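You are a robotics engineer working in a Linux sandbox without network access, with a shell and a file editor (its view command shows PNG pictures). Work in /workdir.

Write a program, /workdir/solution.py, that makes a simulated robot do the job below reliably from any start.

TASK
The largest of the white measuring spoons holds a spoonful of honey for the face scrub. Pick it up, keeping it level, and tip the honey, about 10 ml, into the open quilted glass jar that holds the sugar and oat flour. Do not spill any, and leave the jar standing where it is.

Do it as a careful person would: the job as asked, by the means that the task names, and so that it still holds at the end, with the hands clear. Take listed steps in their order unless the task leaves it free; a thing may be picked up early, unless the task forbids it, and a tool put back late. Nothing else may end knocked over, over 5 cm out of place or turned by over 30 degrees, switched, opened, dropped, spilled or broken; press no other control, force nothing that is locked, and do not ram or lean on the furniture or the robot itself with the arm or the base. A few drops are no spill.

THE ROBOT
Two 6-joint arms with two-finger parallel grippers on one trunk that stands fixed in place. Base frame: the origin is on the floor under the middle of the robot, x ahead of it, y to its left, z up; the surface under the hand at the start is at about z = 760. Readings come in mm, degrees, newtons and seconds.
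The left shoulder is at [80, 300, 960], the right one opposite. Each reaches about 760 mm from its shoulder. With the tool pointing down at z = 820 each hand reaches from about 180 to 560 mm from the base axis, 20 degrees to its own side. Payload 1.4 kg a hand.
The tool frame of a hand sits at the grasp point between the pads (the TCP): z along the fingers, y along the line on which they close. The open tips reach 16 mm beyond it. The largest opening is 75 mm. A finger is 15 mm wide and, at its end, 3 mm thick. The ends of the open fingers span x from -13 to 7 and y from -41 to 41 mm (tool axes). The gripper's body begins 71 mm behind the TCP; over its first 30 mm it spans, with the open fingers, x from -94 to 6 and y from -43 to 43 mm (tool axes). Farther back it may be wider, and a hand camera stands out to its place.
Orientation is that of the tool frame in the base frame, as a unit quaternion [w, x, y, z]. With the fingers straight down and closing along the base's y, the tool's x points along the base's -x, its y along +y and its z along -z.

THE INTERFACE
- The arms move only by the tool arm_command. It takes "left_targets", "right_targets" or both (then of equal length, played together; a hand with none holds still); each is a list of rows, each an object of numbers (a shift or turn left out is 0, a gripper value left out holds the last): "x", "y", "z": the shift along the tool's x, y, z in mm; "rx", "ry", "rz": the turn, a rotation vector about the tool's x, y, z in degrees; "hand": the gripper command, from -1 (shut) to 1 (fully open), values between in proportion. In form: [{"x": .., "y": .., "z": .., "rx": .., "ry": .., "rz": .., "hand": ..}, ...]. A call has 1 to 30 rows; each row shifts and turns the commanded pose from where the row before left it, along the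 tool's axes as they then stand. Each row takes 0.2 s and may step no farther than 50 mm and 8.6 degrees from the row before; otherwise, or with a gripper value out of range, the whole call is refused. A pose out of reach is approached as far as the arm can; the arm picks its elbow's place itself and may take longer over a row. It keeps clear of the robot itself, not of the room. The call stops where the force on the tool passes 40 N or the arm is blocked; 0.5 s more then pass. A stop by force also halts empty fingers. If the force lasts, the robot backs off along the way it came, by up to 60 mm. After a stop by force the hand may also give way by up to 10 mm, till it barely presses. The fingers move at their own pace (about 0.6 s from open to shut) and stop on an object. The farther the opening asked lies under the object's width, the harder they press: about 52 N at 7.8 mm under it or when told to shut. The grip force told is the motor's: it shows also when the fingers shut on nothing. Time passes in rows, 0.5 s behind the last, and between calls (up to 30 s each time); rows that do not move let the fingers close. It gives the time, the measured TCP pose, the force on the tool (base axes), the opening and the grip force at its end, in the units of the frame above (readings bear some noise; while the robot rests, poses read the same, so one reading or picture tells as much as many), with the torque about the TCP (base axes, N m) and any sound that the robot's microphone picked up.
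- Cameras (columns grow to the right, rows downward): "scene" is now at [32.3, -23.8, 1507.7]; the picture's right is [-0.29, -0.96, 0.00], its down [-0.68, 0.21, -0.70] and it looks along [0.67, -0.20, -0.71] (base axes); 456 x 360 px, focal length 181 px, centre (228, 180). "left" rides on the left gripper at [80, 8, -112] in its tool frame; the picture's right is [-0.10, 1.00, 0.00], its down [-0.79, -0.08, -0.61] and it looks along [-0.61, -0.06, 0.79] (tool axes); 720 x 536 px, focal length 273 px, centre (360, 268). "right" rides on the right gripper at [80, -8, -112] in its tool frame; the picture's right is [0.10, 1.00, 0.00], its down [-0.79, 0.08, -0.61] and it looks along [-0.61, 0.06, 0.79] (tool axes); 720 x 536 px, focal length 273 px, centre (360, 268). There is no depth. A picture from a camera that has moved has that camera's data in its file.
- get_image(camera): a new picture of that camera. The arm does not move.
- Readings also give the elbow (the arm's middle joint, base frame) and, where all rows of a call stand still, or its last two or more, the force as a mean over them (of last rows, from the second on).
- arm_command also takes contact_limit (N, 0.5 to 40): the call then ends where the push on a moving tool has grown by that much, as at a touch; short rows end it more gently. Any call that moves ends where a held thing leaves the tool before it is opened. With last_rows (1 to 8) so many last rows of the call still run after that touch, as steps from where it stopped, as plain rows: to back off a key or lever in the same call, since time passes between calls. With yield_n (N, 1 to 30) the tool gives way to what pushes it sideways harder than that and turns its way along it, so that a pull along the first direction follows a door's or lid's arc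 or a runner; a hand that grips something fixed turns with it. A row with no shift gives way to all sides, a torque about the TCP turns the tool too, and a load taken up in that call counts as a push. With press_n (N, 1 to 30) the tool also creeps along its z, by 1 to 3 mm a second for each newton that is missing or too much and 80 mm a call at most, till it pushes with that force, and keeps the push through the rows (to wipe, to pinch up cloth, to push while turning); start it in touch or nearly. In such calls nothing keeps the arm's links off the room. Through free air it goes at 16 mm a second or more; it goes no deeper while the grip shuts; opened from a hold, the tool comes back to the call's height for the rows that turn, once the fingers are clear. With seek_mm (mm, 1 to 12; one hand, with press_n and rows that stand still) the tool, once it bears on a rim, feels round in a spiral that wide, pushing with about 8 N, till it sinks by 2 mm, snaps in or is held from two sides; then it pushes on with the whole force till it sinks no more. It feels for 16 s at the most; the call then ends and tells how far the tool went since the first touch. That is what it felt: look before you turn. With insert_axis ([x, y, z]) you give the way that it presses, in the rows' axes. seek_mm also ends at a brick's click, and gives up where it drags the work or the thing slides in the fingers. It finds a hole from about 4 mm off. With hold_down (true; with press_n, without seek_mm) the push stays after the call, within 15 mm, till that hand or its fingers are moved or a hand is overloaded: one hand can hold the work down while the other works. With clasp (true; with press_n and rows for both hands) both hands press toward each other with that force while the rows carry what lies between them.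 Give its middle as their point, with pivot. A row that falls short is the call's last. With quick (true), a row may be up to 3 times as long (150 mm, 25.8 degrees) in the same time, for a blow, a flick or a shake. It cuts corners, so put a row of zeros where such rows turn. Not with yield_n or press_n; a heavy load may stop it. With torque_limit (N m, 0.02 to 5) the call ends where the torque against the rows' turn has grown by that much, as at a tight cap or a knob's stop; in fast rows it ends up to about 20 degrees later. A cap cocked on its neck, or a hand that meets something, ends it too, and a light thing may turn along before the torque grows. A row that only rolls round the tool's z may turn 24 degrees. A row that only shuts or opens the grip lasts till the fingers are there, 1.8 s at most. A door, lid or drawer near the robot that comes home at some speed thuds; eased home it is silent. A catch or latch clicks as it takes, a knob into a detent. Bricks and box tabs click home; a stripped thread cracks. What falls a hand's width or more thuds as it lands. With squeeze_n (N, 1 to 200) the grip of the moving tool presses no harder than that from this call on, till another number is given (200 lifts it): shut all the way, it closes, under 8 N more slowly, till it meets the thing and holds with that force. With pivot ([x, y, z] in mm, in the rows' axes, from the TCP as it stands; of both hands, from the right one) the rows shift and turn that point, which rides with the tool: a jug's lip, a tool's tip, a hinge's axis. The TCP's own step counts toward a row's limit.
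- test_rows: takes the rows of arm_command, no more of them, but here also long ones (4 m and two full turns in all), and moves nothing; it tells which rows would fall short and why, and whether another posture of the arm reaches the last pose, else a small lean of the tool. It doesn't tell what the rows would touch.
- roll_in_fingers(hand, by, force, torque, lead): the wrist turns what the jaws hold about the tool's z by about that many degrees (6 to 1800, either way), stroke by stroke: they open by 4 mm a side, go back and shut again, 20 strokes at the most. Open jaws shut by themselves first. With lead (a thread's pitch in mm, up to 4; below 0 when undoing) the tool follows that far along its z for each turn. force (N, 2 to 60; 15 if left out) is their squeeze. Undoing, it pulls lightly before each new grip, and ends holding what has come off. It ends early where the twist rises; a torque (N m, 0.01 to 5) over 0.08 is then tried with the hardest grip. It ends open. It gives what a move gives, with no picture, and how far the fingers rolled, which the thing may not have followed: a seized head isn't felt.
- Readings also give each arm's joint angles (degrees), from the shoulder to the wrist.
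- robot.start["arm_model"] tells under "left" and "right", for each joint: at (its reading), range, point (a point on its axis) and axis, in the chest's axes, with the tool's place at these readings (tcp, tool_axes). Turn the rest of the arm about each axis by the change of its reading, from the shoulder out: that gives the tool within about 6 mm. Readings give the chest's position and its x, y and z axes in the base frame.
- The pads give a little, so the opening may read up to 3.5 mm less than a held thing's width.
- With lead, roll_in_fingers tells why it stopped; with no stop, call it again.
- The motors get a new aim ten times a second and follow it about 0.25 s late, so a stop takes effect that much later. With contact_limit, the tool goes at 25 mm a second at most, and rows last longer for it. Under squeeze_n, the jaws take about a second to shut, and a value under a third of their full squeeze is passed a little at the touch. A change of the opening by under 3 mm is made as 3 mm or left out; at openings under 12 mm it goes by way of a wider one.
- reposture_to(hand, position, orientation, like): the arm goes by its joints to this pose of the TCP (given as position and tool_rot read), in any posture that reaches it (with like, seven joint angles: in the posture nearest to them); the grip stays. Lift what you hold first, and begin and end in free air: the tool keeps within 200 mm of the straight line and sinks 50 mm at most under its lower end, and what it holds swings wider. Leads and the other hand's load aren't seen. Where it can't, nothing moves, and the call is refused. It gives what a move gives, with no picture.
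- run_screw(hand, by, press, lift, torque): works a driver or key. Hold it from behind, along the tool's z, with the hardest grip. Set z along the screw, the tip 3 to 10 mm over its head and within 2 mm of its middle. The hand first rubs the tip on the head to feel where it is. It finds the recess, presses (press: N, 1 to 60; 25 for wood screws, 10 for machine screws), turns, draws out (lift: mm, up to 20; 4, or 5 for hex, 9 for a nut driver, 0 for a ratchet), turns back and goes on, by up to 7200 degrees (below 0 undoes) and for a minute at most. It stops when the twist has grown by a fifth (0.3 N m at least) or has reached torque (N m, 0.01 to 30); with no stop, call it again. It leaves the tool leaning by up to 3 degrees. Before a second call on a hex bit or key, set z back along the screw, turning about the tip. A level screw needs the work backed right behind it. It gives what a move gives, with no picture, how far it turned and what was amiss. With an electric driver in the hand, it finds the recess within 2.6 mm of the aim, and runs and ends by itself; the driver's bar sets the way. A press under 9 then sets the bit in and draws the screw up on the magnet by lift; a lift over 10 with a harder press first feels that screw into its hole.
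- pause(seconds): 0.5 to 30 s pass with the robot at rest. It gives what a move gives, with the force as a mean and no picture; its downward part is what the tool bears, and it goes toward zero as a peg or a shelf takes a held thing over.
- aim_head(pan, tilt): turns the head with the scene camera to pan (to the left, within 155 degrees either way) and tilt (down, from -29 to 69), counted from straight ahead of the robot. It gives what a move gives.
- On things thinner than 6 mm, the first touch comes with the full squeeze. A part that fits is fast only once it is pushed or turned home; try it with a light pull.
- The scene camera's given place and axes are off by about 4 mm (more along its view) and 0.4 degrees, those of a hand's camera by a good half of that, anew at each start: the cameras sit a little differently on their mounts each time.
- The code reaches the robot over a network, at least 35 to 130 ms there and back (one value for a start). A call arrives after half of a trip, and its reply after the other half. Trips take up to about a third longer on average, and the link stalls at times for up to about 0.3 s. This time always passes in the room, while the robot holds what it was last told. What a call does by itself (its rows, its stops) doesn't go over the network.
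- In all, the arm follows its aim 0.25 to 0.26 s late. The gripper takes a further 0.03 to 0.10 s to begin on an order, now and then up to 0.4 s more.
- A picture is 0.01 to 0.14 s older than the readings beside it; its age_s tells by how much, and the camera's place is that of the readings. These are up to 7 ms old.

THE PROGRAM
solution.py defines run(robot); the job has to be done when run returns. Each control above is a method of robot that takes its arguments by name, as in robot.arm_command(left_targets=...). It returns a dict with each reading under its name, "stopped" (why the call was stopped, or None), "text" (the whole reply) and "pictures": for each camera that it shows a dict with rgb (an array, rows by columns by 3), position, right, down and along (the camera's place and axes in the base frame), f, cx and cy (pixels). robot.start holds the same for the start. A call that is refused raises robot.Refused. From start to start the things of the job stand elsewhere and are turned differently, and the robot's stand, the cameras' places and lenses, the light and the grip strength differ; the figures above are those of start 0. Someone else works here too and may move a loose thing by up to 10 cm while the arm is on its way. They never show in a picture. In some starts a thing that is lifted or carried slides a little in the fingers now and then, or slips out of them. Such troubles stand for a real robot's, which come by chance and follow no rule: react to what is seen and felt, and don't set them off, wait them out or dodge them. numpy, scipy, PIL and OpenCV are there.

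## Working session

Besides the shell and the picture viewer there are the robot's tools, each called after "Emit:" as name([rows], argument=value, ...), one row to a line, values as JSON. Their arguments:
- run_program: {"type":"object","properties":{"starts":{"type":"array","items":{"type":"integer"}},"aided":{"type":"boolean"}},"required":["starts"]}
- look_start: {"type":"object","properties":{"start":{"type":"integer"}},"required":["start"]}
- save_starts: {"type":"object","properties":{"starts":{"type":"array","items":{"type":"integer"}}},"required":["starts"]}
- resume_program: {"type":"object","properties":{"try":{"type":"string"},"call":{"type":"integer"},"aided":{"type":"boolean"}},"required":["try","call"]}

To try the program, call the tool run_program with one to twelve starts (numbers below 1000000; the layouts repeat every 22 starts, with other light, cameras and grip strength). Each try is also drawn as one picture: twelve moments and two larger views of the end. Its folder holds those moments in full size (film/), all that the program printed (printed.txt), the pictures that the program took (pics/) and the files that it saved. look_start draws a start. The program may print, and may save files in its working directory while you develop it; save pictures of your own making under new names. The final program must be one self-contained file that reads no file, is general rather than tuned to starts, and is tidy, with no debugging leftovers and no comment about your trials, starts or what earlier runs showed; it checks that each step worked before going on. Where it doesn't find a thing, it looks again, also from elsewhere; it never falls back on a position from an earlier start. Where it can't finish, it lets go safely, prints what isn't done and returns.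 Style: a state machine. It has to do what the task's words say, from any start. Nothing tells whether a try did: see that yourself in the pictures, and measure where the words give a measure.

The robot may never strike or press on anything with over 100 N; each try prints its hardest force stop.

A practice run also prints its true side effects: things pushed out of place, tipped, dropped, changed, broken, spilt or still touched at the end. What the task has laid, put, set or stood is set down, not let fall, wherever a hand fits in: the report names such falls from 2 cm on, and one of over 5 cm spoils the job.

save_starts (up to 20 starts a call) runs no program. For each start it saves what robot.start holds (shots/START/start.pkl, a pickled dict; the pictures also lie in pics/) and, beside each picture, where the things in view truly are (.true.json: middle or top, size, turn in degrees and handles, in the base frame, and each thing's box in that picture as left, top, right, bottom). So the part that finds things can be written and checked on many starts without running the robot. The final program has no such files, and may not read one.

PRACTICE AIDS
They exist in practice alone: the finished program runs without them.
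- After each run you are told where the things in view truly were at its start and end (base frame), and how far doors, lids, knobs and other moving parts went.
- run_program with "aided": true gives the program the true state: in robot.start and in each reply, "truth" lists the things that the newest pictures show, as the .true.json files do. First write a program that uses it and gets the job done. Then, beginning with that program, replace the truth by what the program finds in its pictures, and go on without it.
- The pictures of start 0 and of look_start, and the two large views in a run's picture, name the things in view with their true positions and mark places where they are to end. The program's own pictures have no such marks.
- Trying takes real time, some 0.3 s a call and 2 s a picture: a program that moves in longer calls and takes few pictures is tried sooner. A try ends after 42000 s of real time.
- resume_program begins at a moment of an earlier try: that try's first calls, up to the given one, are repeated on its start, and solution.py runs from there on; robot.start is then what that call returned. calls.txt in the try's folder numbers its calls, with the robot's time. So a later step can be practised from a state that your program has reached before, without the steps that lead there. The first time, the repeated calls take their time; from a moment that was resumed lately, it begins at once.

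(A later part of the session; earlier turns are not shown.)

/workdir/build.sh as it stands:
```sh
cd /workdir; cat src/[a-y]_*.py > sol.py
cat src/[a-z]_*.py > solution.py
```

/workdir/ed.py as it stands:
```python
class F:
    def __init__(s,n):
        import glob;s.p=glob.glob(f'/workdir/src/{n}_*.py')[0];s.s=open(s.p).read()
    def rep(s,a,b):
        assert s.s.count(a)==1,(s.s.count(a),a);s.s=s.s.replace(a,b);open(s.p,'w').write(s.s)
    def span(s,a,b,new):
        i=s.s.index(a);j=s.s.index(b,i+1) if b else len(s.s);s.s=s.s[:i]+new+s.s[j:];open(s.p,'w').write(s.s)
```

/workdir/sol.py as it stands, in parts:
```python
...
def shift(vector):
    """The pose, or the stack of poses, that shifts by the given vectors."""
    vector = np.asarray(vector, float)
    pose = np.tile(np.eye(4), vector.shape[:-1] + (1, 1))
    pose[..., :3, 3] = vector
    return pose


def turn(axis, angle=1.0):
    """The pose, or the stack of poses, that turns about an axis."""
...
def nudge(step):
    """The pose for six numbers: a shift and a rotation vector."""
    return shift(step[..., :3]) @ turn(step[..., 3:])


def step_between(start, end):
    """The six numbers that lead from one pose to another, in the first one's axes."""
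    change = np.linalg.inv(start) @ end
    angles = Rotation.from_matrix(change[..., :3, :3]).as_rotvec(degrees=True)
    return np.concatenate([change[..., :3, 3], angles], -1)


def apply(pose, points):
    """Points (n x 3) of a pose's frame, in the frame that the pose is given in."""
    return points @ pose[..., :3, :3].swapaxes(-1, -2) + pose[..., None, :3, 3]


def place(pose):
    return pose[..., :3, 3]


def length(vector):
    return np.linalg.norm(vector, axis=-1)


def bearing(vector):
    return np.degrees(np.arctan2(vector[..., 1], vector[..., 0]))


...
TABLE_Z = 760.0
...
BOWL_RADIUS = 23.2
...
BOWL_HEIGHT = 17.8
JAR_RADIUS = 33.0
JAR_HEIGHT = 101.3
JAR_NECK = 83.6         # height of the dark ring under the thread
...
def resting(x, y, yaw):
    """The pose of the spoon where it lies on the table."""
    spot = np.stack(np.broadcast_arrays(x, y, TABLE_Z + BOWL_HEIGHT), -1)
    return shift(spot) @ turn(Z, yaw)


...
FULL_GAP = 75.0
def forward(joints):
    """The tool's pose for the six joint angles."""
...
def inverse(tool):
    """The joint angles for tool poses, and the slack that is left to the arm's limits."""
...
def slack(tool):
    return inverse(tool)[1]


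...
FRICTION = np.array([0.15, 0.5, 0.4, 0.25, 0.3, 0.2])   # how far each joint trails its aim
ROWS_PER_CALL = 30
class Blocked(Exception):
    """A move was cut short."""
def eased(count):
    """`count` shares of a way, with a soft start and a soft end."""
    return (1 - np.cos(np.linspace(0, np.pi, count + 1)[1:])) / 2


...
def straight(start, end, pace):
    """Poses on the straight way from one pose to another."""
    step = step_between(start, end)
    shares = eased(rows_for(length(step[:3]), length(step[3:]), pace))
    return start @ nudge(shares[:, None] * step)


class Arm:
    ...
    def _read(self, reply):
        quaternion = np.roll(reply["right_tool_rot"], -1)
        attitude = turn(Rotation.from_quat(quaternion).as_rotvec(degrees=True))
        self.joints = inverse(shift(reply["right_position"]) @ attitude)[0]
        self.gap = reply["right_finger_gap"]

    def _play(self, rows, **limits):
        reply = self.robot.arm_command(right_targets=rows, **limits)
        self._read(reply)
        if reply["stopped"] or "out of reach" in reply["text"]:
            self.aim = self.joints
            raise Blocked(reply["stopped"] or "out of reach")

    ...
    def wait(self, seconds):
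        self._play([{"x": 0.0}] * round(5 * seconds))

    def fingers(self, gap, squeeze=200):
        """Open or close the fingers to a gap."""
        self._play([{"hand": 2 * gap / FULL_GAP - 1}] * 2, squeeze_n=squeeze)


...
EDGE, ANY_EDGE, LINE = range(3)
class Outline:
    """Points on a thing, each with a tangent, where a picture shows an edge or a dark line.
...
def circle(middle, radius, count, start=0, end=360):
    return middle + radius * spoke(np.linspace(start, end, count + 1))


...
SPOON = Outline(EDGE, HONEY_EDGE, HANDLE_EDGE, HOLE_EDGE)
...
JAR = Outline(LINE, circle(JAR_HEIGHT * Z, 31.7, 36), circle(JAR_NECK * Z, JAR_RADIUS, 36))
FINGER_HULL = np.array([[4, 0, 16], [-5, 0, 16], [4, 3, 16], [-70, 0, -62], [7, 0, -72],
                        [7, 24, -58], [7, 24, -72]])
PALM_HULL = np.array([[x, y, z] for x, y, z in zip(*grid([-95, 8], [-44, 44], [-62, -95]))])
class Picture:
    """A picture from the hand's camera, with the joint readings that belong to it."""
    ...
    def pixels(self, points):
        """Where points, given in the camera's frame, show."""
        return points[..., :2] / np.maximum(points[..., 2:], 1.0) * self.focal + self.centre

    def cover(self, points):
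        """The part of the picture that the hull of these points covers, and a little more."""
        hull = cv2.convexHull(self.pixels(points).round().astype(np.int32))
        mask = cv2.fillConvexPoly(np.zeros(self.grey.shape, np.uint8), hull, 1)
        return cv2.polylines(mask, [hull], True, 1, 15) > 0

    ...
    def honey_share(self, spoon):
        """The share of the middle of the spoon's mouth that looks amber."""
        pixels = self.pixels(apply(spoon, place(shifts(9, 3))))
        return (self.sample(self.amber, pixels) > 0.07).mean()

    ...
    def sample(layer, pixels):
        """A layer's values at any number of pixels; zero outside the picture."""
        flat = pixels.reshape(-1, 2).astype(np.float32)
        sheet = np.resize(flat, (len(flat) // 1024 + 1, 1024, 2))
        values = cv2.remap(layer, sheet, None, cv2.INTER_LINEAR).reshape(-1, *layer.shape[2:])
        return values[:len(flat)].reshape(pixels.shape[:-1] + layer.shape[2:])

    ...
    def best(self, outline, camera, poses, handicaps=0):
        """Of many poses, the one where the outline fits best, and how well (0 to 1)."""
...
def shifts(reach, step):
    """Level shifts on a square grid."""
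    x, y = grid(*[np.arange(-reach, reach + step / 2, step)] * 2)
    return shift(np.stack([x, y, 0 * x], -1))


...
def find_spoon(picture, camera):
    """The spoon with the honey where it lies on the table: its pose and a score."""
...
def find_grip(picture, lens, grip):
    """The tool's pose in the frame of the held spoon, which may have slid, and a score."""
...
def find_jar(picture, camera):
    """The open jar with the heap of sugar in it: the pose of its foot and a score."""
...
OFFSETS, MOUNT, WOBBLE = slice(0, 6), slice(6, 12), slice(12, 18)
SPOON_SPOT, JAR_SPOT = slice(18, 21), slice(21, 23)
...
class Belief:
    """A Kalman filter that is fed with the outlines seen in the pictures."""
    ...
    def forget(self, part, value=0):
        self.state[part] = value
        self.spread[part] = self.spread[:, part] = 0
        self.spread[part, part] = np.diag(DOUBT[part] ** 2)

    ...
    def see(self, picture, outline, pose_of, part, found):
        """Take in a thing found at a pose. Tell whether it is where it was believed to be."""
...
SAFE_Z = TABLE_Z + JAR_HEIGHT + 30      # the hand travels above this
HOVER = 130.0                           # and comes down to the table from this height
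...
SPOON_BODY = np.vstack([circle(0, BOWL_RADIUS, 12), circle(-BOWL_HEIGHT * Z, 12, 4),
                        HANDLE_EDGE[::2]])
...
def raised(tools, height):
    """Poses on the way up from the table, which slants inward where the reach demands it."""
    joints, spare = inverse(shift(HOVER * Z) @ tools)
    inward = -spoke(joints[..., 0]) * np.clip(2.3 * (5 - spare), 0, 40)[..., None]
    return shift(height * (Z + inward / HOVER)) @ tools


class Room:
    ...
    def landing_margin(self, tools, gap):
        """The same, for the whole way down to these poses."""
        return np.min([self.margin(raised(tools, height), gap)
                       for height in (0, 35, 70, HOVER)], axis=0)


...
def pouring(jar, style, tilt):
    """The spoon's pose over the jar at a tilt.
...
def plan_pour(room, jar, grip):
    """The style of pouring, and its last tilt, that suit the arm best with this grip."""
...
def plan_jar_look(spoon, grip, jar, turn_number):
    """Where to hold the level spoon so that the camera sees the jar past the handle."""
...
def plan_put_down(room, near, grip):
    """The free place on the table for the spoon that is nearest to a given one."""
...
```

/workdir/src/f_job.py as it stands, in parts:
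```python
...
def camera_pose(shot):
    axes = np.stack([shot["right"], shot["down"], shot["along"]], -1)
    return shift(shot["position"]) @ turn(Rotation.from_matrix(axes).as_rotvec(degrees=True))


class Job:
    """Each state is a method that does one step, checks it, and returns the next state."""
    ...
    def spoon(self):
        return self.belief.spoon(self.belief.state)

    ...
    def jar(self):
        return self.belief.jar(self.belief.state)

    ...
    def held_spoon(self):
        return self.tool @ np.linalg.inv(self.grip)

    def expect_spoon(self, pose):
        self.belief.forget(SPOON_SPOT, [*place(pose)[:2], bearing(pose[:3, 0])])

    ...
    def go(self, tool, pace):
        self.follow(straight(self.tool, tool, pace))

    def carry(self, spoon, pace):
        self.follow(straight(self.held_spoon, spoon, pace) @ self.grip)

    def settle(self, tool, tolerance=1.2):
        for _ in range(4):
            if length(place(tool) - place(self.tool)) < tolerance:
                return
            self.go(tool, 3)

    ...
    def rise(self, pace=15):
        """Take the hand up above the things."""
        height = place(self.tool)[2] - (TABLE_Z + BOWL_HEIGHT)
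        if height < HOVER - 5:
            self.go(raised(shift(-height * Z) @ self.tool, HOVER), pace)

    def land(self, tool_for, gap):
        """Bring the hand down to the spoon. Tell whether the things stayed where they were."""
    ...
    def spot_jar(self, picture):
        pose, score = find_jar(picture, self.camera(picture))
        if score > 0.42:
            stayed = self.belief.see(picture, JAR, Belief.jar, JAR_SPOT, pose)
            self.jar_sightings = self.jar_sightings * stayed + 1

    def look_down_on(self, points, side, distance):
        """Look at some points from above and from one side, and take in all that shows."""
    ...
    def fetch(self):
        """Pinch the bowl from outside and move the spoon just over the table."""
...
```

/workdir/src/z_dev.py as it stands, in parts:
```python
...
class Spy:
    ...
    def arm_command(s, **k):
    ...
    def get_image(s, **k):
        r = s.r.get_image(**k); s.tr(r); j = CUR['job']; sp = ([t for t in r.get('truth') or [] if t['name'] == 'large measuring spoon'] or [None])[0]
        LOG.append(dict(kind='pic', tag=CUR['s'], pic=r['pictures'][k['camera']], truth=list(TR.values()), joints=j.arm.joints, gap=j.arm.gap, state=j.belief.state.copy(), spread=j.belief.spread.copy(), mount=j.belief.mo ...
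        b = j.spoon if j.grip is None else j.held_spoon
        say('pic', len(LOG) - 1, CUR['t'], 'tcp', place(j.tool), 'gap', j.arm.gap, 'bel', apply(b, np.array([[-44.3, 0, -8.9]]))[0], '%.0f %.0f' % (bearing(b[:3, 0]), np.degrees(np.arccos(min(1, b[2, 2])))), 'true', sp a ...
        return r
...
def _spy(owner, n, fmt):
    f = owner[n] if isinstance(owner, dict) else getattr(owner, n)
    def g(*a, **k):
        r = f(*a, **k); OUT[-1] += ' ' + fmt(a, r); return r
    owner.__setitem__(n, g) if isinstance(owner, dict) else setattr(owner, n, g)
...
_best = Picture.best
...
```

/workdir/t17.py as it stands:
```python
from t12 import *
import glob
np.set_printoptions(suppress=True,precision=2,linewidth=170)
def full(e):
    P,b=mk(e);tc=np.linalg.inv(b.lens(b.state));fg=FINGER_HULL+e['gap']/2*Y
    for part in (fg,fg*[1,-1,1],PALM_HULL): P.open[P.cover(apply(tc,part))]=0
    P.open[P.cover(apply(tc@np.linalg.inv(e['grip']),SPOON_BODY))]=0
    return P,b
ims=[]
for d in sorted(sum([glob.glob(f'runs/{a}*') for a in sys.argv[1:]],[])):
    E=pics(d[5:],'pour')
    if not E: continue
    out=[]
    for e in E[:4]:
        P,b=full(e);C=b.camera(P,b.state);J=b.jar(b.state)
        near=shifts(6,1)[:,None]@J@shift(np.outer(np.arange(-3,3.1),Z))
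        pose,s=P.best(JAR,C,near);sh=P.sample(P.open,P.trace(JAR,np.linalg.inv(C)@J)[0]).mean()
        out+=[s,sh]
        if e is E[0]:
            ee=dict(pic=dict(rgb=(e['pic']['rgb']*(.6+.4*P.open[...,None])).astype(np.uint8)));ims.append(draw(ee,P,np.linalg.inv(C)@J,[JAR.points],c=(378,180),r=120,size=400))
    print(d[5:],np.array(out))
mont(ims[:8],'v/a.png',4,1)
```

```bash
cd /workdir && cat src/f_job.py src/z_dev.py
```

```text
# --------------------------------------------------------------------------
# The job, as a state machine
# --------------------------------------------------------------------------
class Failure(Exception):
    """The job cannot be finished."""


def camera_pose(shot):
    axes = np.stack([shot["right"], shot["down"], shot["along"]], -1)
    return shift(shot["position"]) @ turn(Rotation.from_matrix(axes).as_rotvec(degrees=True))


class Job:
    """Each state is a method that does one step, checks it, and returns the next state."""

    def __init__(self, robot):
        self.robot = robot
        self.arm = Arm(robot)
        shot = robot.start["pictures"]["right"]
        self.belief = Belief(np.linalg.inv(forward(self.arm.joints)) @ camera_pose(shot))
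        self.views = []             # pictures that tell where the table is free
        self.room = None
        self.plan = None            # what the next state is to carry out
        self.grip = None            # the tool's pose in the frame of the spoon it holds
        self.spoon_sightings = self.jar_sightings = 0       # in a row, at the same place
        self.poured = False

    # ---- where things are ------------------------------------------------
    @property
    def tool(self):
        return forward(self.arm.joints + self.belief.state[OFFSETS])

    @property
    def spoon(self):
        return self.belief.spoon(self.belief.state)

    @property
    def jar(self):
        return self.belief.jar(self.belief.state)

    @property
    def held_spoon(self):
        return self.tool @ np.linalg.inv(self.grip)

    def expect_spoon(self, pose):
        self.belief.forget(SPOON_SPOT, [*place(pose)[:2], bearing(pose[:3, 0])])

    # ---- moving ----------------------------------------------------------
    def follow(self, tools):
        self.arm.follow(inverse(tools)[0] - self.belief.state[OFFSETS])

    def go(self, tool, pace):
        self.follow(straight(self.tool, tool, pace))

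    def carry(self, spoon, pace):
        self.follow(straight(self.held_spoon, spoon, pace) @ self.grip)

    def settle(self, tool, tolerance=1.2):
        for _ in range(4):
            if length(place(tool) - place(self.tool)) < tolerance:
                return
            self.go(tool, 3)

    def swing(self, tool):
        """Go by the joints to a pose high over the table, keeping above the things."""
        start, end = inverse(np.stack([self.tool, tool]))[0]
        way = forward(np.linspace(start, end, 11))
        steps = 10 * step_between(way[:-1], way[1:])
        count = rows_for(length(steps[:, :3]).max(), length(steps[:, 3:]).max(), 28)
        way = forward(start + eased(count)[:, None] * (end - start))
        floor = min(SAFE_Z, lowest(self.tool), lowest(tool))
        self.follow(shift(np.outer(np.maximum(floor - lowest(way), 0), Z)) @ way)

    def rise(self, pace=15):
        """Take the hand up above the things."""
        height = place(self.tool)[2] - (TABLE_Z + BOWL_HEIGHT)
        if height < HOVER - 5:
            self.go(raised(shift(-height * Z) @ self.tool, HOVER), pace)

    def land(self, tool_for, gap):
        """Bring the hand down to the spoon. Tell whether the things stayed where they were."""
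        self.swing(raised(tool_for(self.spoon), HOVER))
        self.arm.fingers(gap)
        for height, pace in ((70, 12), (30, 8), (0, 4)):
            if not self.nothing_moved():
                return False
            self.go(raised(tool_for(self.spoon), height), pace)
        self.settle(tool_for(self.spoon))
        return self.nothing_moved()

    def let_go(self, gap):
        self.arm.fingers(gap, squeeze=5)
        self.grip = None
        self.go(raised(self.tool, 25), 5)
        self.rise()

    # ---- looking ---------------------------------------------------------
    def take_picture(self):
        shot = self.robot.get_image(camera="right")["pictures"]["right"]
        joints = inverse(camera_pose(shot) @ np.linalg.inv(self.belief.mount))[0]
        picture = Picture(shot, joints, self.arm.gap)
        self.belief.forget(WOBBLE)
        to_camera = np.linalg.inv(self.belief.lens(self.belief.state))
        finger = FINGER_HULL + self.arm.gap / 2 * Y
        for part in (finger, finger * [1, -1, 1], PALM_HULL):
            picture.open[picture.cover(apply(to_camera, part))] = 0
        return picture

    def camera(self, picture):
        return self.belief.camera(picture, self.belief.state)

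    def spot_spoon(self, picture):
        pose, score = find_spoon(picture, self.camera(picture))
        if score > 0.42:
            stayed = self.belief.see(picture, SPOON, Belief.spoon, SPOON_SPOT, pose)
            self.spoon_sightings = self.spoon_sightings * stayed + 1

    def spot_jar(self, picture):
        pose, score = find_jar(picture, self.camera(picture))
        if score > 0.42:
            stayed = self.belief.see(picture, JAR, Belief.jar, JAR_SPOT, pose)
            self.jar_sightings = self.jar_sightings * stayed + 1

    def look_down_on(self, points, side, distance):
        """Look at some points from above and from one side, and take in all that shows."""
        self.swing(viewpoint(points, bearing(points.mean(0) - BASE) + side, distance))
        picture = self.take_picture()
        self.belief.see_fingers(picture)
        self.spot_spoon(picture)
        self.spot_jar(picture)
        verdict = np.where(picture.things(), picture.open, -picture.open)
        to_camera = np.linalg.inv(self.camera(picture))
        if self.spoon_sightings:
            verdict[picture.cover(apply(to_camera @ self.spoon, SPOON_BODY))] = -1
        if self.jar_sightings:
            verdict[picture.cover(apply(to_camera @ self.jar, JAR_BODY))] = 0
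        self.views.append((picture, verdict))

    def nothing_moved(self):
        """Follow the spoon from close by, and tell whether it and the jar are still in place."""
        picture = self.take_picture()
        camera = self.camera(picture)
        bowl = picture.trace(HONEY, np.linalg.inv(camera) @ self.spoon)[0]
        if picture.sample(picture.open, bowl).mean() > 0.6:
            heights, yaws = grid(np.arange(-3, 3.1, 0.75), np.arange(-4, 4.1, 1))
            nearby = shifts(5, 1)[:, None] @ self.spoon @ shift(np.outer(heights, Z)) @ turn(Z, yaws)
            pose, score = picture.best(SPOON, camera, nearby)
            if score < 0.3 or not self.belief.see(picture, SPOON, Belief.spoon, SPOON_SPOT, pose):
                return False
        jar = self.jar
        self.spot_jar(picture)
        return length(place(self.jar) - place(jar)) < 8

    def both_things(self):
        return np.vstack([apply(self.spoon, SPOON_BODY), apply(self.jar, JAR_BODY)])

    # ---- the states ------------------------------------------------------
    def search(self):
        """Look over the table, part by part, until the spoon and the jar have been seen."""
        self.rise()
        self.arm.fingers(FULL_GAP)
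        self.views = []
        self.spoon_sightings = self.jar_sightings = 0
        for reach, angle in ((520, 22), (680, 22), (400, 30), (560, 42), (560, 0)):
            spot = BASE * [1, 1, 0] + TABLE_Z * Z + reach * spoke(angle)
            self.look_down_on(spot[None], 0, 400)
            if self.spoon_sightings and self.jar_sightings:
                return self.survey
        raise Failure("the jar was not found" if self.spoon_sightings
                      else "no spoon with honey was found")

    def survey(self):
        """See both things from three sides, which also shows the arm's own errors."""
        for side in (-90, 90, 0):
            self.look_down_on(self.both_things(), side, 320)
        return self.choose if min(self.spoon_sightings, self.jar_sightings) >= 2 else self.relocate

    def relocate(self):
        """Find both things afresh, near where they were last."""
        self.rise()
        self.arm.fingers(FULL_GAP)
        self.spoon_sightings = self.jar_sightings = 0
        self.expect_spoon(self.spoon)
        for side in (45, -20, -80, 90):
            self.look_down_on(self.both_things(), side, 320)
            if min(self.spoon_sightings, self.jar_sightings) >= 2:
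                return self.choose
        return self.search

    def choose(self):
        """Take the handle if the hand can get at it; else bring the handle round first."""
        self.room = Room(self.views, self.belief)
        for planner, state in ((plan_pick, self.pick), (plan_fetch, self.fetch),
                               (plan_turn, self.turn_handle)):
            self.plan = planner(self.room, self.spoon)
            if self.plan is not None:
                return state
        raise Failure("the hand cannot get at the spoon")

    def turn_handle(self):
        """Swing the handle round with the fingertips, while the bowl stays on the table."""
        stroke = self.plan
        if self.land(lambda spoon: pushing(spoon, stroke, 0), 0):
            self.follow(pushing(self.spoon, stroke, np.linspace(0, 1, 30)))
            self.go(raised(pushing(self.spoon, stroke, 0.93), 25), 5)
            self.expect_spoon(swung(self.spoon, stroke[-1]))
        return self.relocate

    def fetch(self):
        """Pinch the bowl from outside and move the spoon just over the table."""
        grip, goal, height = self.plan
        if not self.land(lambda spoon: spoon @ grip, BOWL_GAP):
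            return self.relocate
        self.arm.fingers(0, squeeze=7)
        self.arm.fingers(0, squeeze=20)
        if abs(self.arm.gap - 2 * BOWL_RADIUS) < 4:
            self.grip = grip
            self.go(raised(self.spoon @ grip, height), 3 + height / 20)
            self.follow(raised(straight(self.spoon, goal, 10) @ grip, height))
            self.go(raised(goal @ grip, 10), 8)
            self.go(goal @ grip, 2)
            self.settle(goal @ grip)
            self.expect_spoon(goal)
        self.let_go(BOWL_GAP)
        return self.relocate

    def pick(self):
        """Take the spoon by its handle."""
        grip = self.plan
        if not self.land(lambda spoon: spoon @ grip, HANDLE_GAP):
            return self.relocate
        self.arm.fingers(0, squeeze=7)
        self.arm.fingers(0, squeeze=45)
        if not 16 < self.arm.gap < 24:
            self.let_go(HANDLE_GAP)
            return self.relocate
        self.grip = grip
        return self.lift

    def lift(self):
        self.take_picture()
        self.go(raised(self.spoon @ self.grip, 15), 3)
        self.take_picture()
        self.go(raised(self.spoon @ self.grip, HOVER), 10)
        self.take_picture()
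        return self.sight_jar

    def sight_jar(self):
        """Hold the spoon beside the jar and see where the jar stands now."""
        self.jar_sightings = 0
        for attempt in range(4):
            self.carry(plan_jar_look(self.held_spoon, self.grip, self.jar, attempt), 12)
            picture = self.take_picture()
            to_camera = np.linalg.inv(self.camera(picture))
            picture.open[picture.cover(apply(to_camera @ self.held_spoon, SPOON_BODY))] = 0
            self.spot_jar(picture)
            if self.jar_sightings:
                return self.pour
        raise Failure("the jar was not found again")

    def pour(self):
        """Tip the spoon slowly over the middle of the jar, let it drain, and level it again."""
        plan = plan_pour(self.room, self.jar, self.grip)
        if plan is None:
            raise Failure("the arm cannot tip the spoon over the jar")
        style, last_tilt = plan
        self.carry(pouring(self.jar, style, 0), 10)
        self.settle(pouring(self.jar, style, 0) @ self.grip, 2)
        self.take_picture()
        for tilts in np.array_split(np.linspace(0, last_tilt, 72), 6):
            self.follow(pouring(self.jar, style, tilts) @ self.grip)
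            self.take_picture()
        self.arm.wait(6)
        self.take_picture()
        self.follow(pouring(self.jar, style, last_tilt * (1 - eased(45))) @ self.grip)
        self.arm.wait(2)
        self.take_picture()
        self.poured = True
        return self.put_down

    def put_down(self):
        """Lay the spoon on the table and take the hand away."""
        tool = plan_put_down(self.room, self.spoon, self.grip) @ self.grip
        self.carry(raised(tool, HOVER) @ np.linalg.inv(self.grip), 15)
        self.go(raised(tool, 15), 12)
        self.go(raised(tool, -1), 2)
        self.settle(raised(tool, -1), 2)
        self.let_go(HANDLE_GAP)
        self.arm.fingers(FULL_GAP)
        self.swing(viewpoint(self.both_things(), bearing(place(self.jar) - BASE), 320))
        self.take_picture()
        return None


def run(robot):
    job = Job(robot)
    state = job.search
    for _ in range(40):
        try:
            state = state()
        except (Blocked, Failure) as trouble:
            print("Not done:", repr(trouble))
            return
        if state is None:
            return


# ---- DEV ----
import sys, pickle, traceback
np.set_printoptions(suppress=True, precision=1, linewidth=200)
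WATCH = []; LOG = []; TR = {}; CUR = {'s': '', 'job': None, 't': 0}; OUT = []
def say(*a): OUT.append(' '.join(map(str, a)))
class Spy:
    def __init__(s, r): s.r = r; s.start = r.start; s.Refused = r.Refused; s.tr(r.start)
    def __getattr__(s, n): return getattr(s.r, n)
    def tr(s, r):
        for t in r.get('truth') or []:
            o = TR.get(t['name'])
            if o and t['name'] != 'lid' and (t['name'] != 'large measuring spoon' or (CUR['job'].grip is None and CUR['s'] != 'turn_handle' and length(np.subtract(o['centre'], t['centre'])) > 8)) and length(np.subtract(o['centre'], t['centre'])) > 2: print('MOVED', CUR['s'], CUR['t'], t['name'], o['centre'], t['centre']); say('MOVED', t['name'])
            TR[t['name']] = t
    def inhand(s, r):
        j = CUR['job']; sp = [t for t in r.get('truth') or [] if t['name'] == 'large measuring spoon']
        if j.grip is None or not sp: CUR['rel'] = None; return
        q = inverse(shift(r['right_position']) @ turn(Rotation.from_quat(np.roll(r['right_tool_rot'], -1)).as_rotvec(degrees=True)))[0]
        h = forward(q + j.belief.state[OFFSETS]) @ np.linalg.inv(j.grip)
        rel = np.append(sp[0]['centre'] - apply(h, np.array([[-44.3, 0, -8.9]]))[0], sp[0]['tilt'] - np.degrees(np.arccos(min(1, h[2, 2]))))
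        if CUR.get('rel') is not None and (abs(rel - CUR['rel']) > [5, 5, 5, 3.5]).any(): print('SLIP?', CUR['s'], CUR['t'], CUR['rel'], rel); say('SLIP?', CUR['t'], rel)
        CUR['rel'] = rel
    def arm_command(s, **k):
        r = s.r.arm_command(**k); CUR['t'] = r['time_s']; CUR['F'] = r['right_wrist_force']
        s.tr(r); s.inhand(r)
        if CUR['s'] in WATCH:
            sp = [t for t in r.get('truth') or [] if t['name'] == 'large measuring spoon']; j = CUR['job']
            say('  cmd', CUR['t'], 'tip', place(forward(inverse(shift(r['right_position']) @ turn(Rotation.from_quat(np.roll(r['right_tool_rot'], -1)).as_rotvec(degrees=True)))[0] + j.belief.state[OFFSETS]) @ shift(16 * Z)), 'F', CUR['F'], sp and ('bowl', sp[0]['centre'] + 44.3 * spoke(sp[0]['yaw']), sp[0]['yaw'], sp[0]['tilt']))
        ex = [l for l in r['text'].split('\n') if not l.startswith(('time_s', 'left_', 'right_', 'chest', 'head', 'right joints', 'left joints'))]
        if ex: print('TEXT', CUR['s'], CUR['t'], ex); say('TEXT', ex)
        return r
    def get_image(s, **k):
        r = s.r.get_image(**k); s.tr(r); j = CUR['job']; sp = ([t for t in r.get('truth') or [] if t['name'] == 'large measuring spoon'] or [None])[0]
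        LOG.append(dict(kind='pic', tag=CUR['s'], pic=r['pictures'][k['camera']], truth=list(TR.values()), joints=j.arm.joints, gap=j.arm.gap, state=j.belief.state.copy(), spread=j.belief.spread.copy(), mount=j.belief.mount, grip=j.grip))
        b = j.spoon if j.grip is None else j.held_spoon
        say('pic', len(LOG) - 1, CUR['t'], 'tcp', place(j.tool), 'gap', j.arm.gap, 'bel', apply(b, np.array([[-44.3, 0, -8.9]]))[0], '%.0f %.0f' % (bearing(b[:3, 0]), np.degrees(np.arccos(min(1, b[2, 2])))), 'true', sp and (sp['centre'], sp['yaw'], sp['tilt']))
        return r
def _wrap(n):
    f = getattr(Job, n)
    def g(self):
        CUR['s'] = n; CUR['job'] = self; say('==', n, CUR['t']); CUR.setdefault('seq', []).append(n); return f(self)
    setattr(Job, n, g)
_names = list(Job.__dict__)
for _n in _names[_names.index('search'):]:
    if callable(Job.__dict__[_n]) and Job.__dict__[_n].__code__.co_argcount == 1: _wrap(_n)
def _spy(owner, n, fmt):
    f = owner[n] if isinstance(owner, dict) else getattr(owner, n)
    def g(*a, **k):
        r = f(*a, **k); OUT[-1] += ' ' + fmt(a, r); return r
    owner.__setitem__(n, g) if isinstance(owner, dict) else setattr(owner, n, g)
_spy(globals(), 'find_spoon', lambda a, r: 'S%.2f' % r[1]); _spy(globals(), 'find_jar', lambda a, r: 'J%.2f' % r[1])
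_spy(Belief, 'fit', lambda a, r: '(%.1f)' % r[2]); _spy(globals(), 'plan_pour', lambda a, r: str(r))
_spy(globals(), 'plan_fetch', lambda a, r: str(r and (place(r[1]), round(bearing(r[1][:3, 0])), r[2], 'grip', round(bearing(r[0][:3, 2])))))
_spy(globals(), 'plan_turn', lambda a, r: str(r and r[1:]))
_best = Picture.best
def _b(self, o, c, p):
    r = _best(self, o, c, p)
    if sys._getframe(1).f_code.co_name not in ('find_spoon', 'find_jar', '<genexpr>'): OUT[-1] += ' T%.2f' % r[1]
    return r
Picture.best = _b
_run = run
def run(robot):
    try: _run(Spy(robot))
    except Exception: traceback.print_exc(); print(traceback.format_exc()[-600:])
    print(*CUR.get('seq', [])); open('trace.txt', 'w').write('\n'.join(OUT) + '\n'); pickle.dump(LOG, open('log.pkl', 'wb'))
```

```bash
cd /workdir && cat t18.py | head -60; ls; ls tries 2>/dev/null | tail; cat util.py; cat acc.py
```

```text
exec(open('t17.py').read().split('ims=[]')[0])
for d in sorted(sum([glob.glob(f'runs/{a}*') for a in sys.argv[1:]],[])):
    E=pics(d[5:],'pour')
    if not E: continue
    out=[]
    for e in E[:2]:
        P,b=full(e);C=b.camera(P,b.state);J=b.jar(b.state);J=J@turn(Z,bearing(place(C)-place(J)))
        for r in (28,30,32) if e is E[0] else (30,):
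            FO=Outline(EDGE,circle(0,r,20,-65,65));pose,s=P.best(FO,C,shifts(14,1)@J);out.append('%.2f %s'%(s,step_between(J,pose)[:2].round()))
        if e is E[0]:
            FO=Outline(EDGE,circle(0,30,20,-65,65))
            f=np.array([P.best(FO,C,shift(rr*spoke(a))@shifts(10,1)@J)[1] for rr in (30,50,70,100) for a in range(0,360,30)]);out.append('false %s'%np.sort(f)[-2:])
    print(d[5:],*out,sep=' | ')
acc.py
ba.py
ba2.py
build.sh
dev.py
ed.py
errfit.py
exp.py
geo.py
kin.py
lay.py
mont.py
pics
pourmap.py
reach.py
runs
shots
sol.py
solution.py
src
start0
sweep.py
t1.py
t10.py
t11.py
t12.py
t13.py
t14.py
t15.py
t16.py
t17.py
t18.py
t2.py
t3.py
t4.py
t5.py
t6.py
t7.py
t8.py
t9.py
util.py
v
import pickle,glob,cv2,numpy as np
from kin import *
from mont import mont
np.set_printoptions(suppress=True,precision=2,linewidth=170)
def load(n):
    return pickle.load(open(glob.glob(f'/workdir/runs/{n:03d}_*/log.pkl' if isinstance(n,int) else f'/workdir/runs/{n}/log.pkl')[0],'rb'))
def pics(n,tag=None): return [e for e in load(n) if e['kind']=='pic' and (tag is None or e['tag']==tag)]
def camR(p):
    U,_,V=np.linalg.svd(np.stack([p['right'],p['down'],p['along']],1));return U@V
def proj(p,X,R=None,c=None):
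    R=camR(p) if R is None else R;c=p['position'] if c is None else c
    Y=(np.asarray(X,float)-c)@R
    return Y[...,:2]/Y[...,2:]*p['f']+[p['cx']-.5,p['cy']-.5]
def bgr(p): return np.ascontiguousarray(p['rgb'][...,::-1])
def crop(im,uv,r,size):
    s=size/(2*r)
    M=np.array([[s,0,size/2-s*uv[0]],[0,s,size/2-s*uv[1]]])
    return cv2.warpAffine(im,M,(size,size),flags=cv2.INTER_CUBIC)
def thing(r,name):
    for t in r.get('truth') or []:
        if t['name']==name: return t
import sys,glob,pickle
from sol import *
np.set_printoptions(suppress=True,precision=1,linewidth=170)
def th(e,n): return [t for t in e['truth'] if t['name']==n][0]
for d in sorted(sum([glob.glob(f'runs/{a}*') for a in sys.argv[1:]],[])):
    L=pickle.load(open(d+'/log.pkl','rb'));out=d[5:]
    for tag,k in (('lift',-1),('pour',0),('pour',3)):
        E=[e for e in L if e['tag']==tag]
        if len(E)<=max(k,0): continue
        e=E[k];h=forward(e['joints']+e['state'][OFFSETS])@np.linalg.inv(e['grip']);s=th(e,'large measuring spoon');j=th(e,'quilted glass jar')
        err=np.array(s['centre'])-apply(h,np.array([[-44.3,0,-8.9]]))[0]
        if tag=='pour': err[:2]-=np.array(j['centre'][:2])-e['state'][JAR_SPOT]
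        out+=f" | {tag}{k} {err} tilt {s['tilt']-np.degrees(np.arccos(min(1,h[2,2]))):.0f}"
    print(out, L[-1]['state'][:6])
```

```bash
cd /workdir && cp -r src src_bak1 && cat > /tmp/e1.py <<'EOF'
from ed import F
f=F('b')
f.span('    def _play(self, rows, **limits):','        for first in range(0, len(path)', '''    def _play(self, rows, **limits):
        try:
            reply = self.robot.arm_command(right_targets=rows, **limits)
        except self.robot.Refused as refusal:
            raise Blocked(refusal) from refusal
        self._read(reply)
        if reply["stopped"] or "out of reach" in reply["text"]:
            self.aim = self.joints
            raise Blocked(reply["stopped"] or "out of reach")

    def follow(self, path):
        """Take the joints through the given readings, aiming ahead by their friction."""
        path = in_short_steps(np.vstack([self.joints, path]))
''')
f.span('            last, rows = self.joints, []','    def wait(', '''            last, aim, rows = self.joints, self.aim, []
            for joints in path[first:first + ROWS_PER_CALL]:
                lead = np.clip(lead + 5 * (joints - last),
                               np.minimum(lead, -FRICTION), np.maximum(lead, FRICTION))
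                step = step_between(forward(aim), forward(joints + lead))
                rows.append(dict(zip(("x", "y", "z", "rx", "ry", "rz"), step.tolist())))
                last, aim = joints, joints + lead
            self._play(rows)
            self.aim = aim

''')
f.rep('class Arm:', '''def in_short_steps(corners):
    """The joint readings on a way through the given ones, none too far from the last."""
    steps = step_between(forward(corners[:-1]), forward(corners[1:]))
    counts = np.maximum(length(steps[:, :3]) // 32, length(steps[:, 3:]) // 6).astype(int) + 1
    return np.vstack([np.linspace(start, end, count + 1)[1:]
                      for start, end, count in zip(corners, corners[1:], counts)])


class Arm:''')

f=F('c')
f.rep('''JAR = Outline(LINE, circle(JAR_HEIGHT * Z, 31.7, 36), circle(JAR_NECK * Z, JAR_RADIUS, 36))
''','''JAR = Outline(LINE, circle(JAR_HEIGHT * Z, 31.7, 36), circle(JAR_NECK * Z, JAR_RADIUS, 36))
JAR_FOOT = Outline(EDGE, circle(0, 27.5, 20, -65, 65))      # with x toward the camera
''')
f.span('    def honey_share(','    @staticmethod','''    def amber_share(self, points):
        """The share of these points, given in the camera's frame, that look amber."""
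        return (self.sample(self.amber, self.pixels(points)) > 0.07).mean()

''')
f.rep('''        if picture.honey_share(np.linalg.inv(camera) @ pose) > 0.5:
''','''        if picture.amber_share(apply(np.linalg.inv(camera) @ pose, SPOONFUL)) > 0.5:
''')
f.rep('''HANDLE_EDGE = on''','''SPOONFUL = circle(-2 * Z, 15, 24)       # a spoonful covers this ring; the last smear does not
HANDLE_EDGE = on''')
f.rep('''        shown = self.sample(self.open, pixels) if outline.kind != ANY_EDGE else np.ones(len(outline.points))
''','''        shown = self.sample(self.open, pixels)
''')

f=F('f')
f.span('class Failure','def camera_pose','''MOST_STEPS = 70
GOOD_FIND = 0.42            # the least score at which a thing counts as found
GOOD_MATCH = 0.3            # and the least where it is looked for at one place


class Failure(Exception):
    """The job cannot be finished."""


''')
f.rep('''        self.poured = False
''','''        self.tipped = False         # whether the spoon hangs tipped over the jar
        self.pours = 0
''')
f.span('    def let_go(','    def camera(self','''    def take_hold(self, grip, squeeze, width):
        """Close the fingers softly, then firmly. Tell whether they hold a thing that wide."""
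        self.arm.fingers(0, squeeze=7)
        self.arm.fingers(0, squeeze=squeeze)
        self.grip = grip if abs(self.arm.gap - width) < 4 else None
        return self.grip is not None

    def tilt(self, tilts):
        """Take the spoon through tilts over the jar, as far as the arm reaches."""
        tools = pouring(self.jar, self.plan[0], tilts) @ self.grip
        tools = tools[slack(tools) > -1]
        if len(tools):
            lag = step_between(tools[0], self.tool)
            self.follow(tools @ nudge(np.outer(1 - eased(len(tools)), lag)))

    def level(self):
        """Bring the spoon back level over the jar, and let the last drop fall."""
        tilt = np.degrees(np.arccos(self.held_spoon[2, 2]))
        self.tilt(tilt * (1 - eased(45)))
        self.tipped = False
        self.arm.wait(2)

    def lay_down(self, spoon):
        """Lower the held spoon to a pose on the table."""
        self.expect_spoon(spoon)
        tool = raised(spoon @ self.grip, -1)
        self.go(raised(tool, 12), 10)
        self.go(tool, 2)
        self.settle(tool, 2)

    def put_spoon_away(self):
        """Lay the held spoon on a free part of the table."""
        if self.tipped:
            self.level()
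        if place(self.held_spoon)[2] < SAFE_Z:
            goal = resting(*place(self.held_spoon)[:2], bearing(self.held_spoon[:3, 0]))
        else:
            goal = plan_put_down(self.room, self.spoon, self.grip, self.arm.gap + RELEASE)
            self.carry(raised(goal @ self.grip, HOVER) @ np.linalg.inv(self.grip), 15)
        self.lay_down(goal)

    def let_go(self):
        """Open the fingers and take the hand up."""
        self.grip, self.tipped = None, False
        self.arm.fingers(min(self.arm.gap + RELEASE, FULL_GAP), squeeze=5)
        self.rise()

    # ---- looking ---------------------------------------------------------
    def take_picture(self):
        """A picture with the hand masked. A held spoon is checked, and masked as well."""
        shot = self.robot.get_image(camera="right")["pictures"]["right"]
        joints = inverse(camera_pose(shot) @ np.linalg.inv(self.belief.mount))[0]
        picture = Picture(shot, joints, self.arm.gap)
        self.belief.forget(WOBBLE)
        lens = self.belief.lens(self.belief.state)
        finger = FINGER_HULL + self.arm.gap / 2 * Y
        parts = [finger, finger * [1, -1, 1], PALM_HULL]
        if self.grip is not None:
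            self.check_grip(picture, lens)
            parts.append(apply(np.linalg.inv(self.grip), SPOON_BODY))
        for part in parts:
            picture.open[picture.cover(apply(np.linalg.inv(lens), part))] = 0
        return picture

    def check_grip(self, picture, lens):
        """See that the handle is still between the fingers, and how it sits there now."""
        if self.arm.gap < EMPTY_GAP:
            raise Blocked("the spoon has slipped out")
        grip, score = find_grip(picture, lens, self.grip)
        if score > GOOD_MATCH and length(step_between(self.grip, grip)) > 3:
            self.grip = grip

''')
f.span('    def rise(self','    def land(','''    def rise(self):
        """Take the hand up above the things, slowly at first."""
        height = place(self.tool)[2] - (TABLE_Z + BOWL_HEIGHT)
        below = shift(-height * Z) @ self.tool
        for goal, pace in ((20, 5), (HOVER, 15)):
            if height < goal - 5:
                self.go(raised(below, goal), pace)

''')
f.rep('''        pose, score = find_spoon(picture, self.camera(picture))
        if score > 0.42:''','''        pose, score = find_spoon(picture, self.camera(picture))
        if score > GOOD_FIND:''')
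f.rep('if score > 0.42:','if score > GOOD_FIND:')
f.span('            nearby = shifts(5, 1)','        jar = self.jar\n','''            nearby = self.spoon @ shift(np.outer(heights, Z)) @ turn(Z, yaws)
            pose, score = picture.best(SPOON, camera, shifts(5, 1)[:, None] @ nearby)
            if not (score > GOOD_MATCH
                    and self.belief.see(picture, SPOON, Belief.spoon, SPOON_SPOT, pose)):
                return False
''')
f.rep('''    def both_things(self):''','''    def jar_in_place(self):
        """Tell whether the jar's foot shows, under the held spoon, where it should."""
        picture = self.take_picture()
        camera = self.camera(picture)
        facing = self.jar @ turn(Z, bearing(place(camera) - place(self.jar)))
        return picture.best(JAR_FOOT, camera, shifts(10, 1) @ facing)[1] > 0.72

    def both_things(self):''')
f.span('    def fetch(self):',None,'''    def fetch(self):
        """Pinch the bowl from outside and move the spoon, level, to a better place."""
        grip, goal, height = self.plan
        if not self.land(lambda spoon: spoon @ grip, BOWL_GAP):
            return self.relocate
        if self.take_hold(grip, 20, 2 * BOWL_RADIUS):
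            self.go(raised(self.spoon @ grip, height), 3 + height / 20)
            self.follow(raised(straight(self.spoon, goal, 13) @ grip, height))
            self.lay_down(goal)
        self.let_go()
        return self.relocate

    def pick(self):
        """Take the spoon by its handle."""
        grip = self.plan
        if not self.land(lambda spoon: spoon @ grip, HANDLE_GAP):
            return self.relocate
        if not self.take_hold(grip, 45, HANDLE_WIDTH):
            self.let_go()
            return self.relocate
        return self.lift

    def lift(self):
        """Raise the spoon, level, above the jar's rim."""
        for height, pace in ((15, 3), (HOVER, 10)):
            self.go(raised(self.spoon @ self.grip, height), pace)
            self.take_picture()
        self.jar_sightings = 0
        return self.sight_jar

    def sight_jar(self):
        """Hold the spoon beside the jar and see where the jar stands now."""
        for attempt in range(4):
            self.carry(plan_jar_look(self.held_spoon, self.grip, self.jar, attempt), 12)
            if self.spot_jar(self.take_picture()):
                return self.aim
        raise Failure("the jar was not found again")

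    def aim(self):
        """Bring the level spoon over the jar's mouth, and see that the jar is still under it."""
        self.plan = plan_pour(self.room, self.jar, self.grip)
        if self.plan is None:
            raise Failure("the arm cannot tip the spoon over the jar")
        ready = pouring(self.jar, self.plan[0], 0)
        self.carry(ready, 10)
        self.settle(ready @ self.grip, 2)
        return self.tip if self.jar_in_place() or self.jar_sightings > 1 else self.sight_jar

    def tip(self):
        """Tip the spoon slowly, minding how it sits in the fingers, and let it drain."""
        self.tipped = True
        self.pours += 1
        for tilts in np.array_split(np.linspace(0, self.plan[1], 72), 4):
            self.tilt(tilts)
            self.take_picture()
        self.arm.wait(6)
        return self.put_down

    def put_down(self):
        """Lay the spoon on the table and take the hand away."""
        self.put_spoon_away()
        self.let_go()
        return self.inspect if self.pours else self.relocate

    def inspect(self):
        """See that the jar still stands and that the spoonful has left the spoon."""
        self.arm.fingers(FULL_GAP)
        self.spoon_sightings = self.jar_sightings = 0
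        for side in (0, 60, -60):
            self.look_down_on(self.both_things(), side, 320)
            if self.spoon_sightings and self.pours > 1:
                raise Failure("the honey is still in the spoon")
            if self.spoon_sightings:
                return self.relocate
            if self.jar_sightings:
                return None
        raise Failure("the honey is poured, but the jar is not seen standing")

    def recover(self):
        """After a move was cut short, go on from what the hand holds."""
        if self.grip is None:
            self.rise()
        elif self.arm.gap > EMPTY_GAP:
            return self.put_down
        else:
            self.expect_spoon(self.held_spoon)
            self.let_go()
        return self.inspect if self.pours else self.relocate

    def withdraw(self):
        """Leave things safe when the job cannot be finished."""
        if self.grip is not None:
            with suppress(Blocked):
                self.put_spoon_away()
        with suppress(Blocked):
            self.let_go()


def run(robot):
    job = Job(robot)
    state = job.search
    try:
        for _ in range(MOST_STEPS):
            try:
                state = state()
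            except Blocked as trouble:
                print("A move was cut short:", trouble)
                state = job.recover
            if state is None:
                print("Done: the honey is in the jar.")
                return
        raise Failure("too many steps went wrong")
    except Failure as failure:
        job.withdraw()
        print("Not done: tipping the honey into the jar;", failure)
''')
f.rep('''    def spot_jar(self, picture):
        pose, score = find_jar(picture, self.camera(picture))
        if score > GOOD_FIND:
            stayed = self.belief.see(picture, JAR, Belief.jar, JAR_SPOT, pose)
            self.jar_sightings = self.jar_sightings * stayed + 1
''','''    def spot_jar(self, picture):
        pose, score = find_jar(picture, self.camera(picture))
        if score > GOOD_FIND:
            stayed = self.belief.see(picture, JAR, Belief.jar, JAR_SPOT, pose)
            self.jar_sightings = self.jar_sightings * stayed + 1
        return score > GOOD_FIND
''')
f=F('a')
f.rep('import cv2\n','from contextlib import suppress\n\nimport cv2\n')
f.rep('BOWL_HEIGHT = 17.8\n','BOWL_HEIGHT = 17.8\nHANDLE_WIDTH = 20.0\n')
f.rep('FULL_GAP = 75.0\n','FULL_GAP = 75.0\nEMPTY_GAP = 10.0                        # fingers that close further than this hold no spoon\n')
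f=F('e')
f.span('HANDLE_GAP = 46.0','PIVOT =','''RELEASE = 22.0                          # how much the fingers open to let go
HANDLE_GAP = 46.0                       # the opening round the handle
BOWL_GAP = 66.0                         # and round the bowl
''')
f.rep('def plan_put_down(room, near, grip):','def plan_put_down(room, near, grip, gap):')
f.rep('room.landing_margin(goals @ grip, HANDLE_GAP),','room.landing_margin(goals @ grip, gap),')
f=F('z')
f.rep('''def _b(self, o, c, p):
    r = _best(self, o, c, p)
    if sys._getframe(1).f_code.co_name not in ('find_spoon', 'find_jar', '<genexpr>')''','''_spy(globals(), 'find_grip', lambda a, r: 'G%.2f%s' % (r[1], step_between(a[2], r[0])))
def _b(self, o, c, p, h=0):
    r = _best(self, o, c, p, h)
    if sys._getframe(1).f_code.co_name not in ('find_spoon', 'find_jar', 'find_grip', '<genexpr>')''')
EOF
python /tmp/e1.py 2>&1 | tail -3 || true; PYTHONPATH=/workdir python - <<'EOF'
import os
print(open('/workdir/src/f_job.py').read().count('def recover'))
EOF
```

```text
1
```

```bash
cd /workdir && sh build.sh && python -c "import solution" && python -m pyflakes sol.py 2>&1 | head; awk 'length>100' sol.py
```

```text
python3.13: No module named pyflakes
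    swings, backs, sides, heights = grid(np.arange(-75, 76, 15), [-10, 25, 60], [-90, 90], [70, 100])
```

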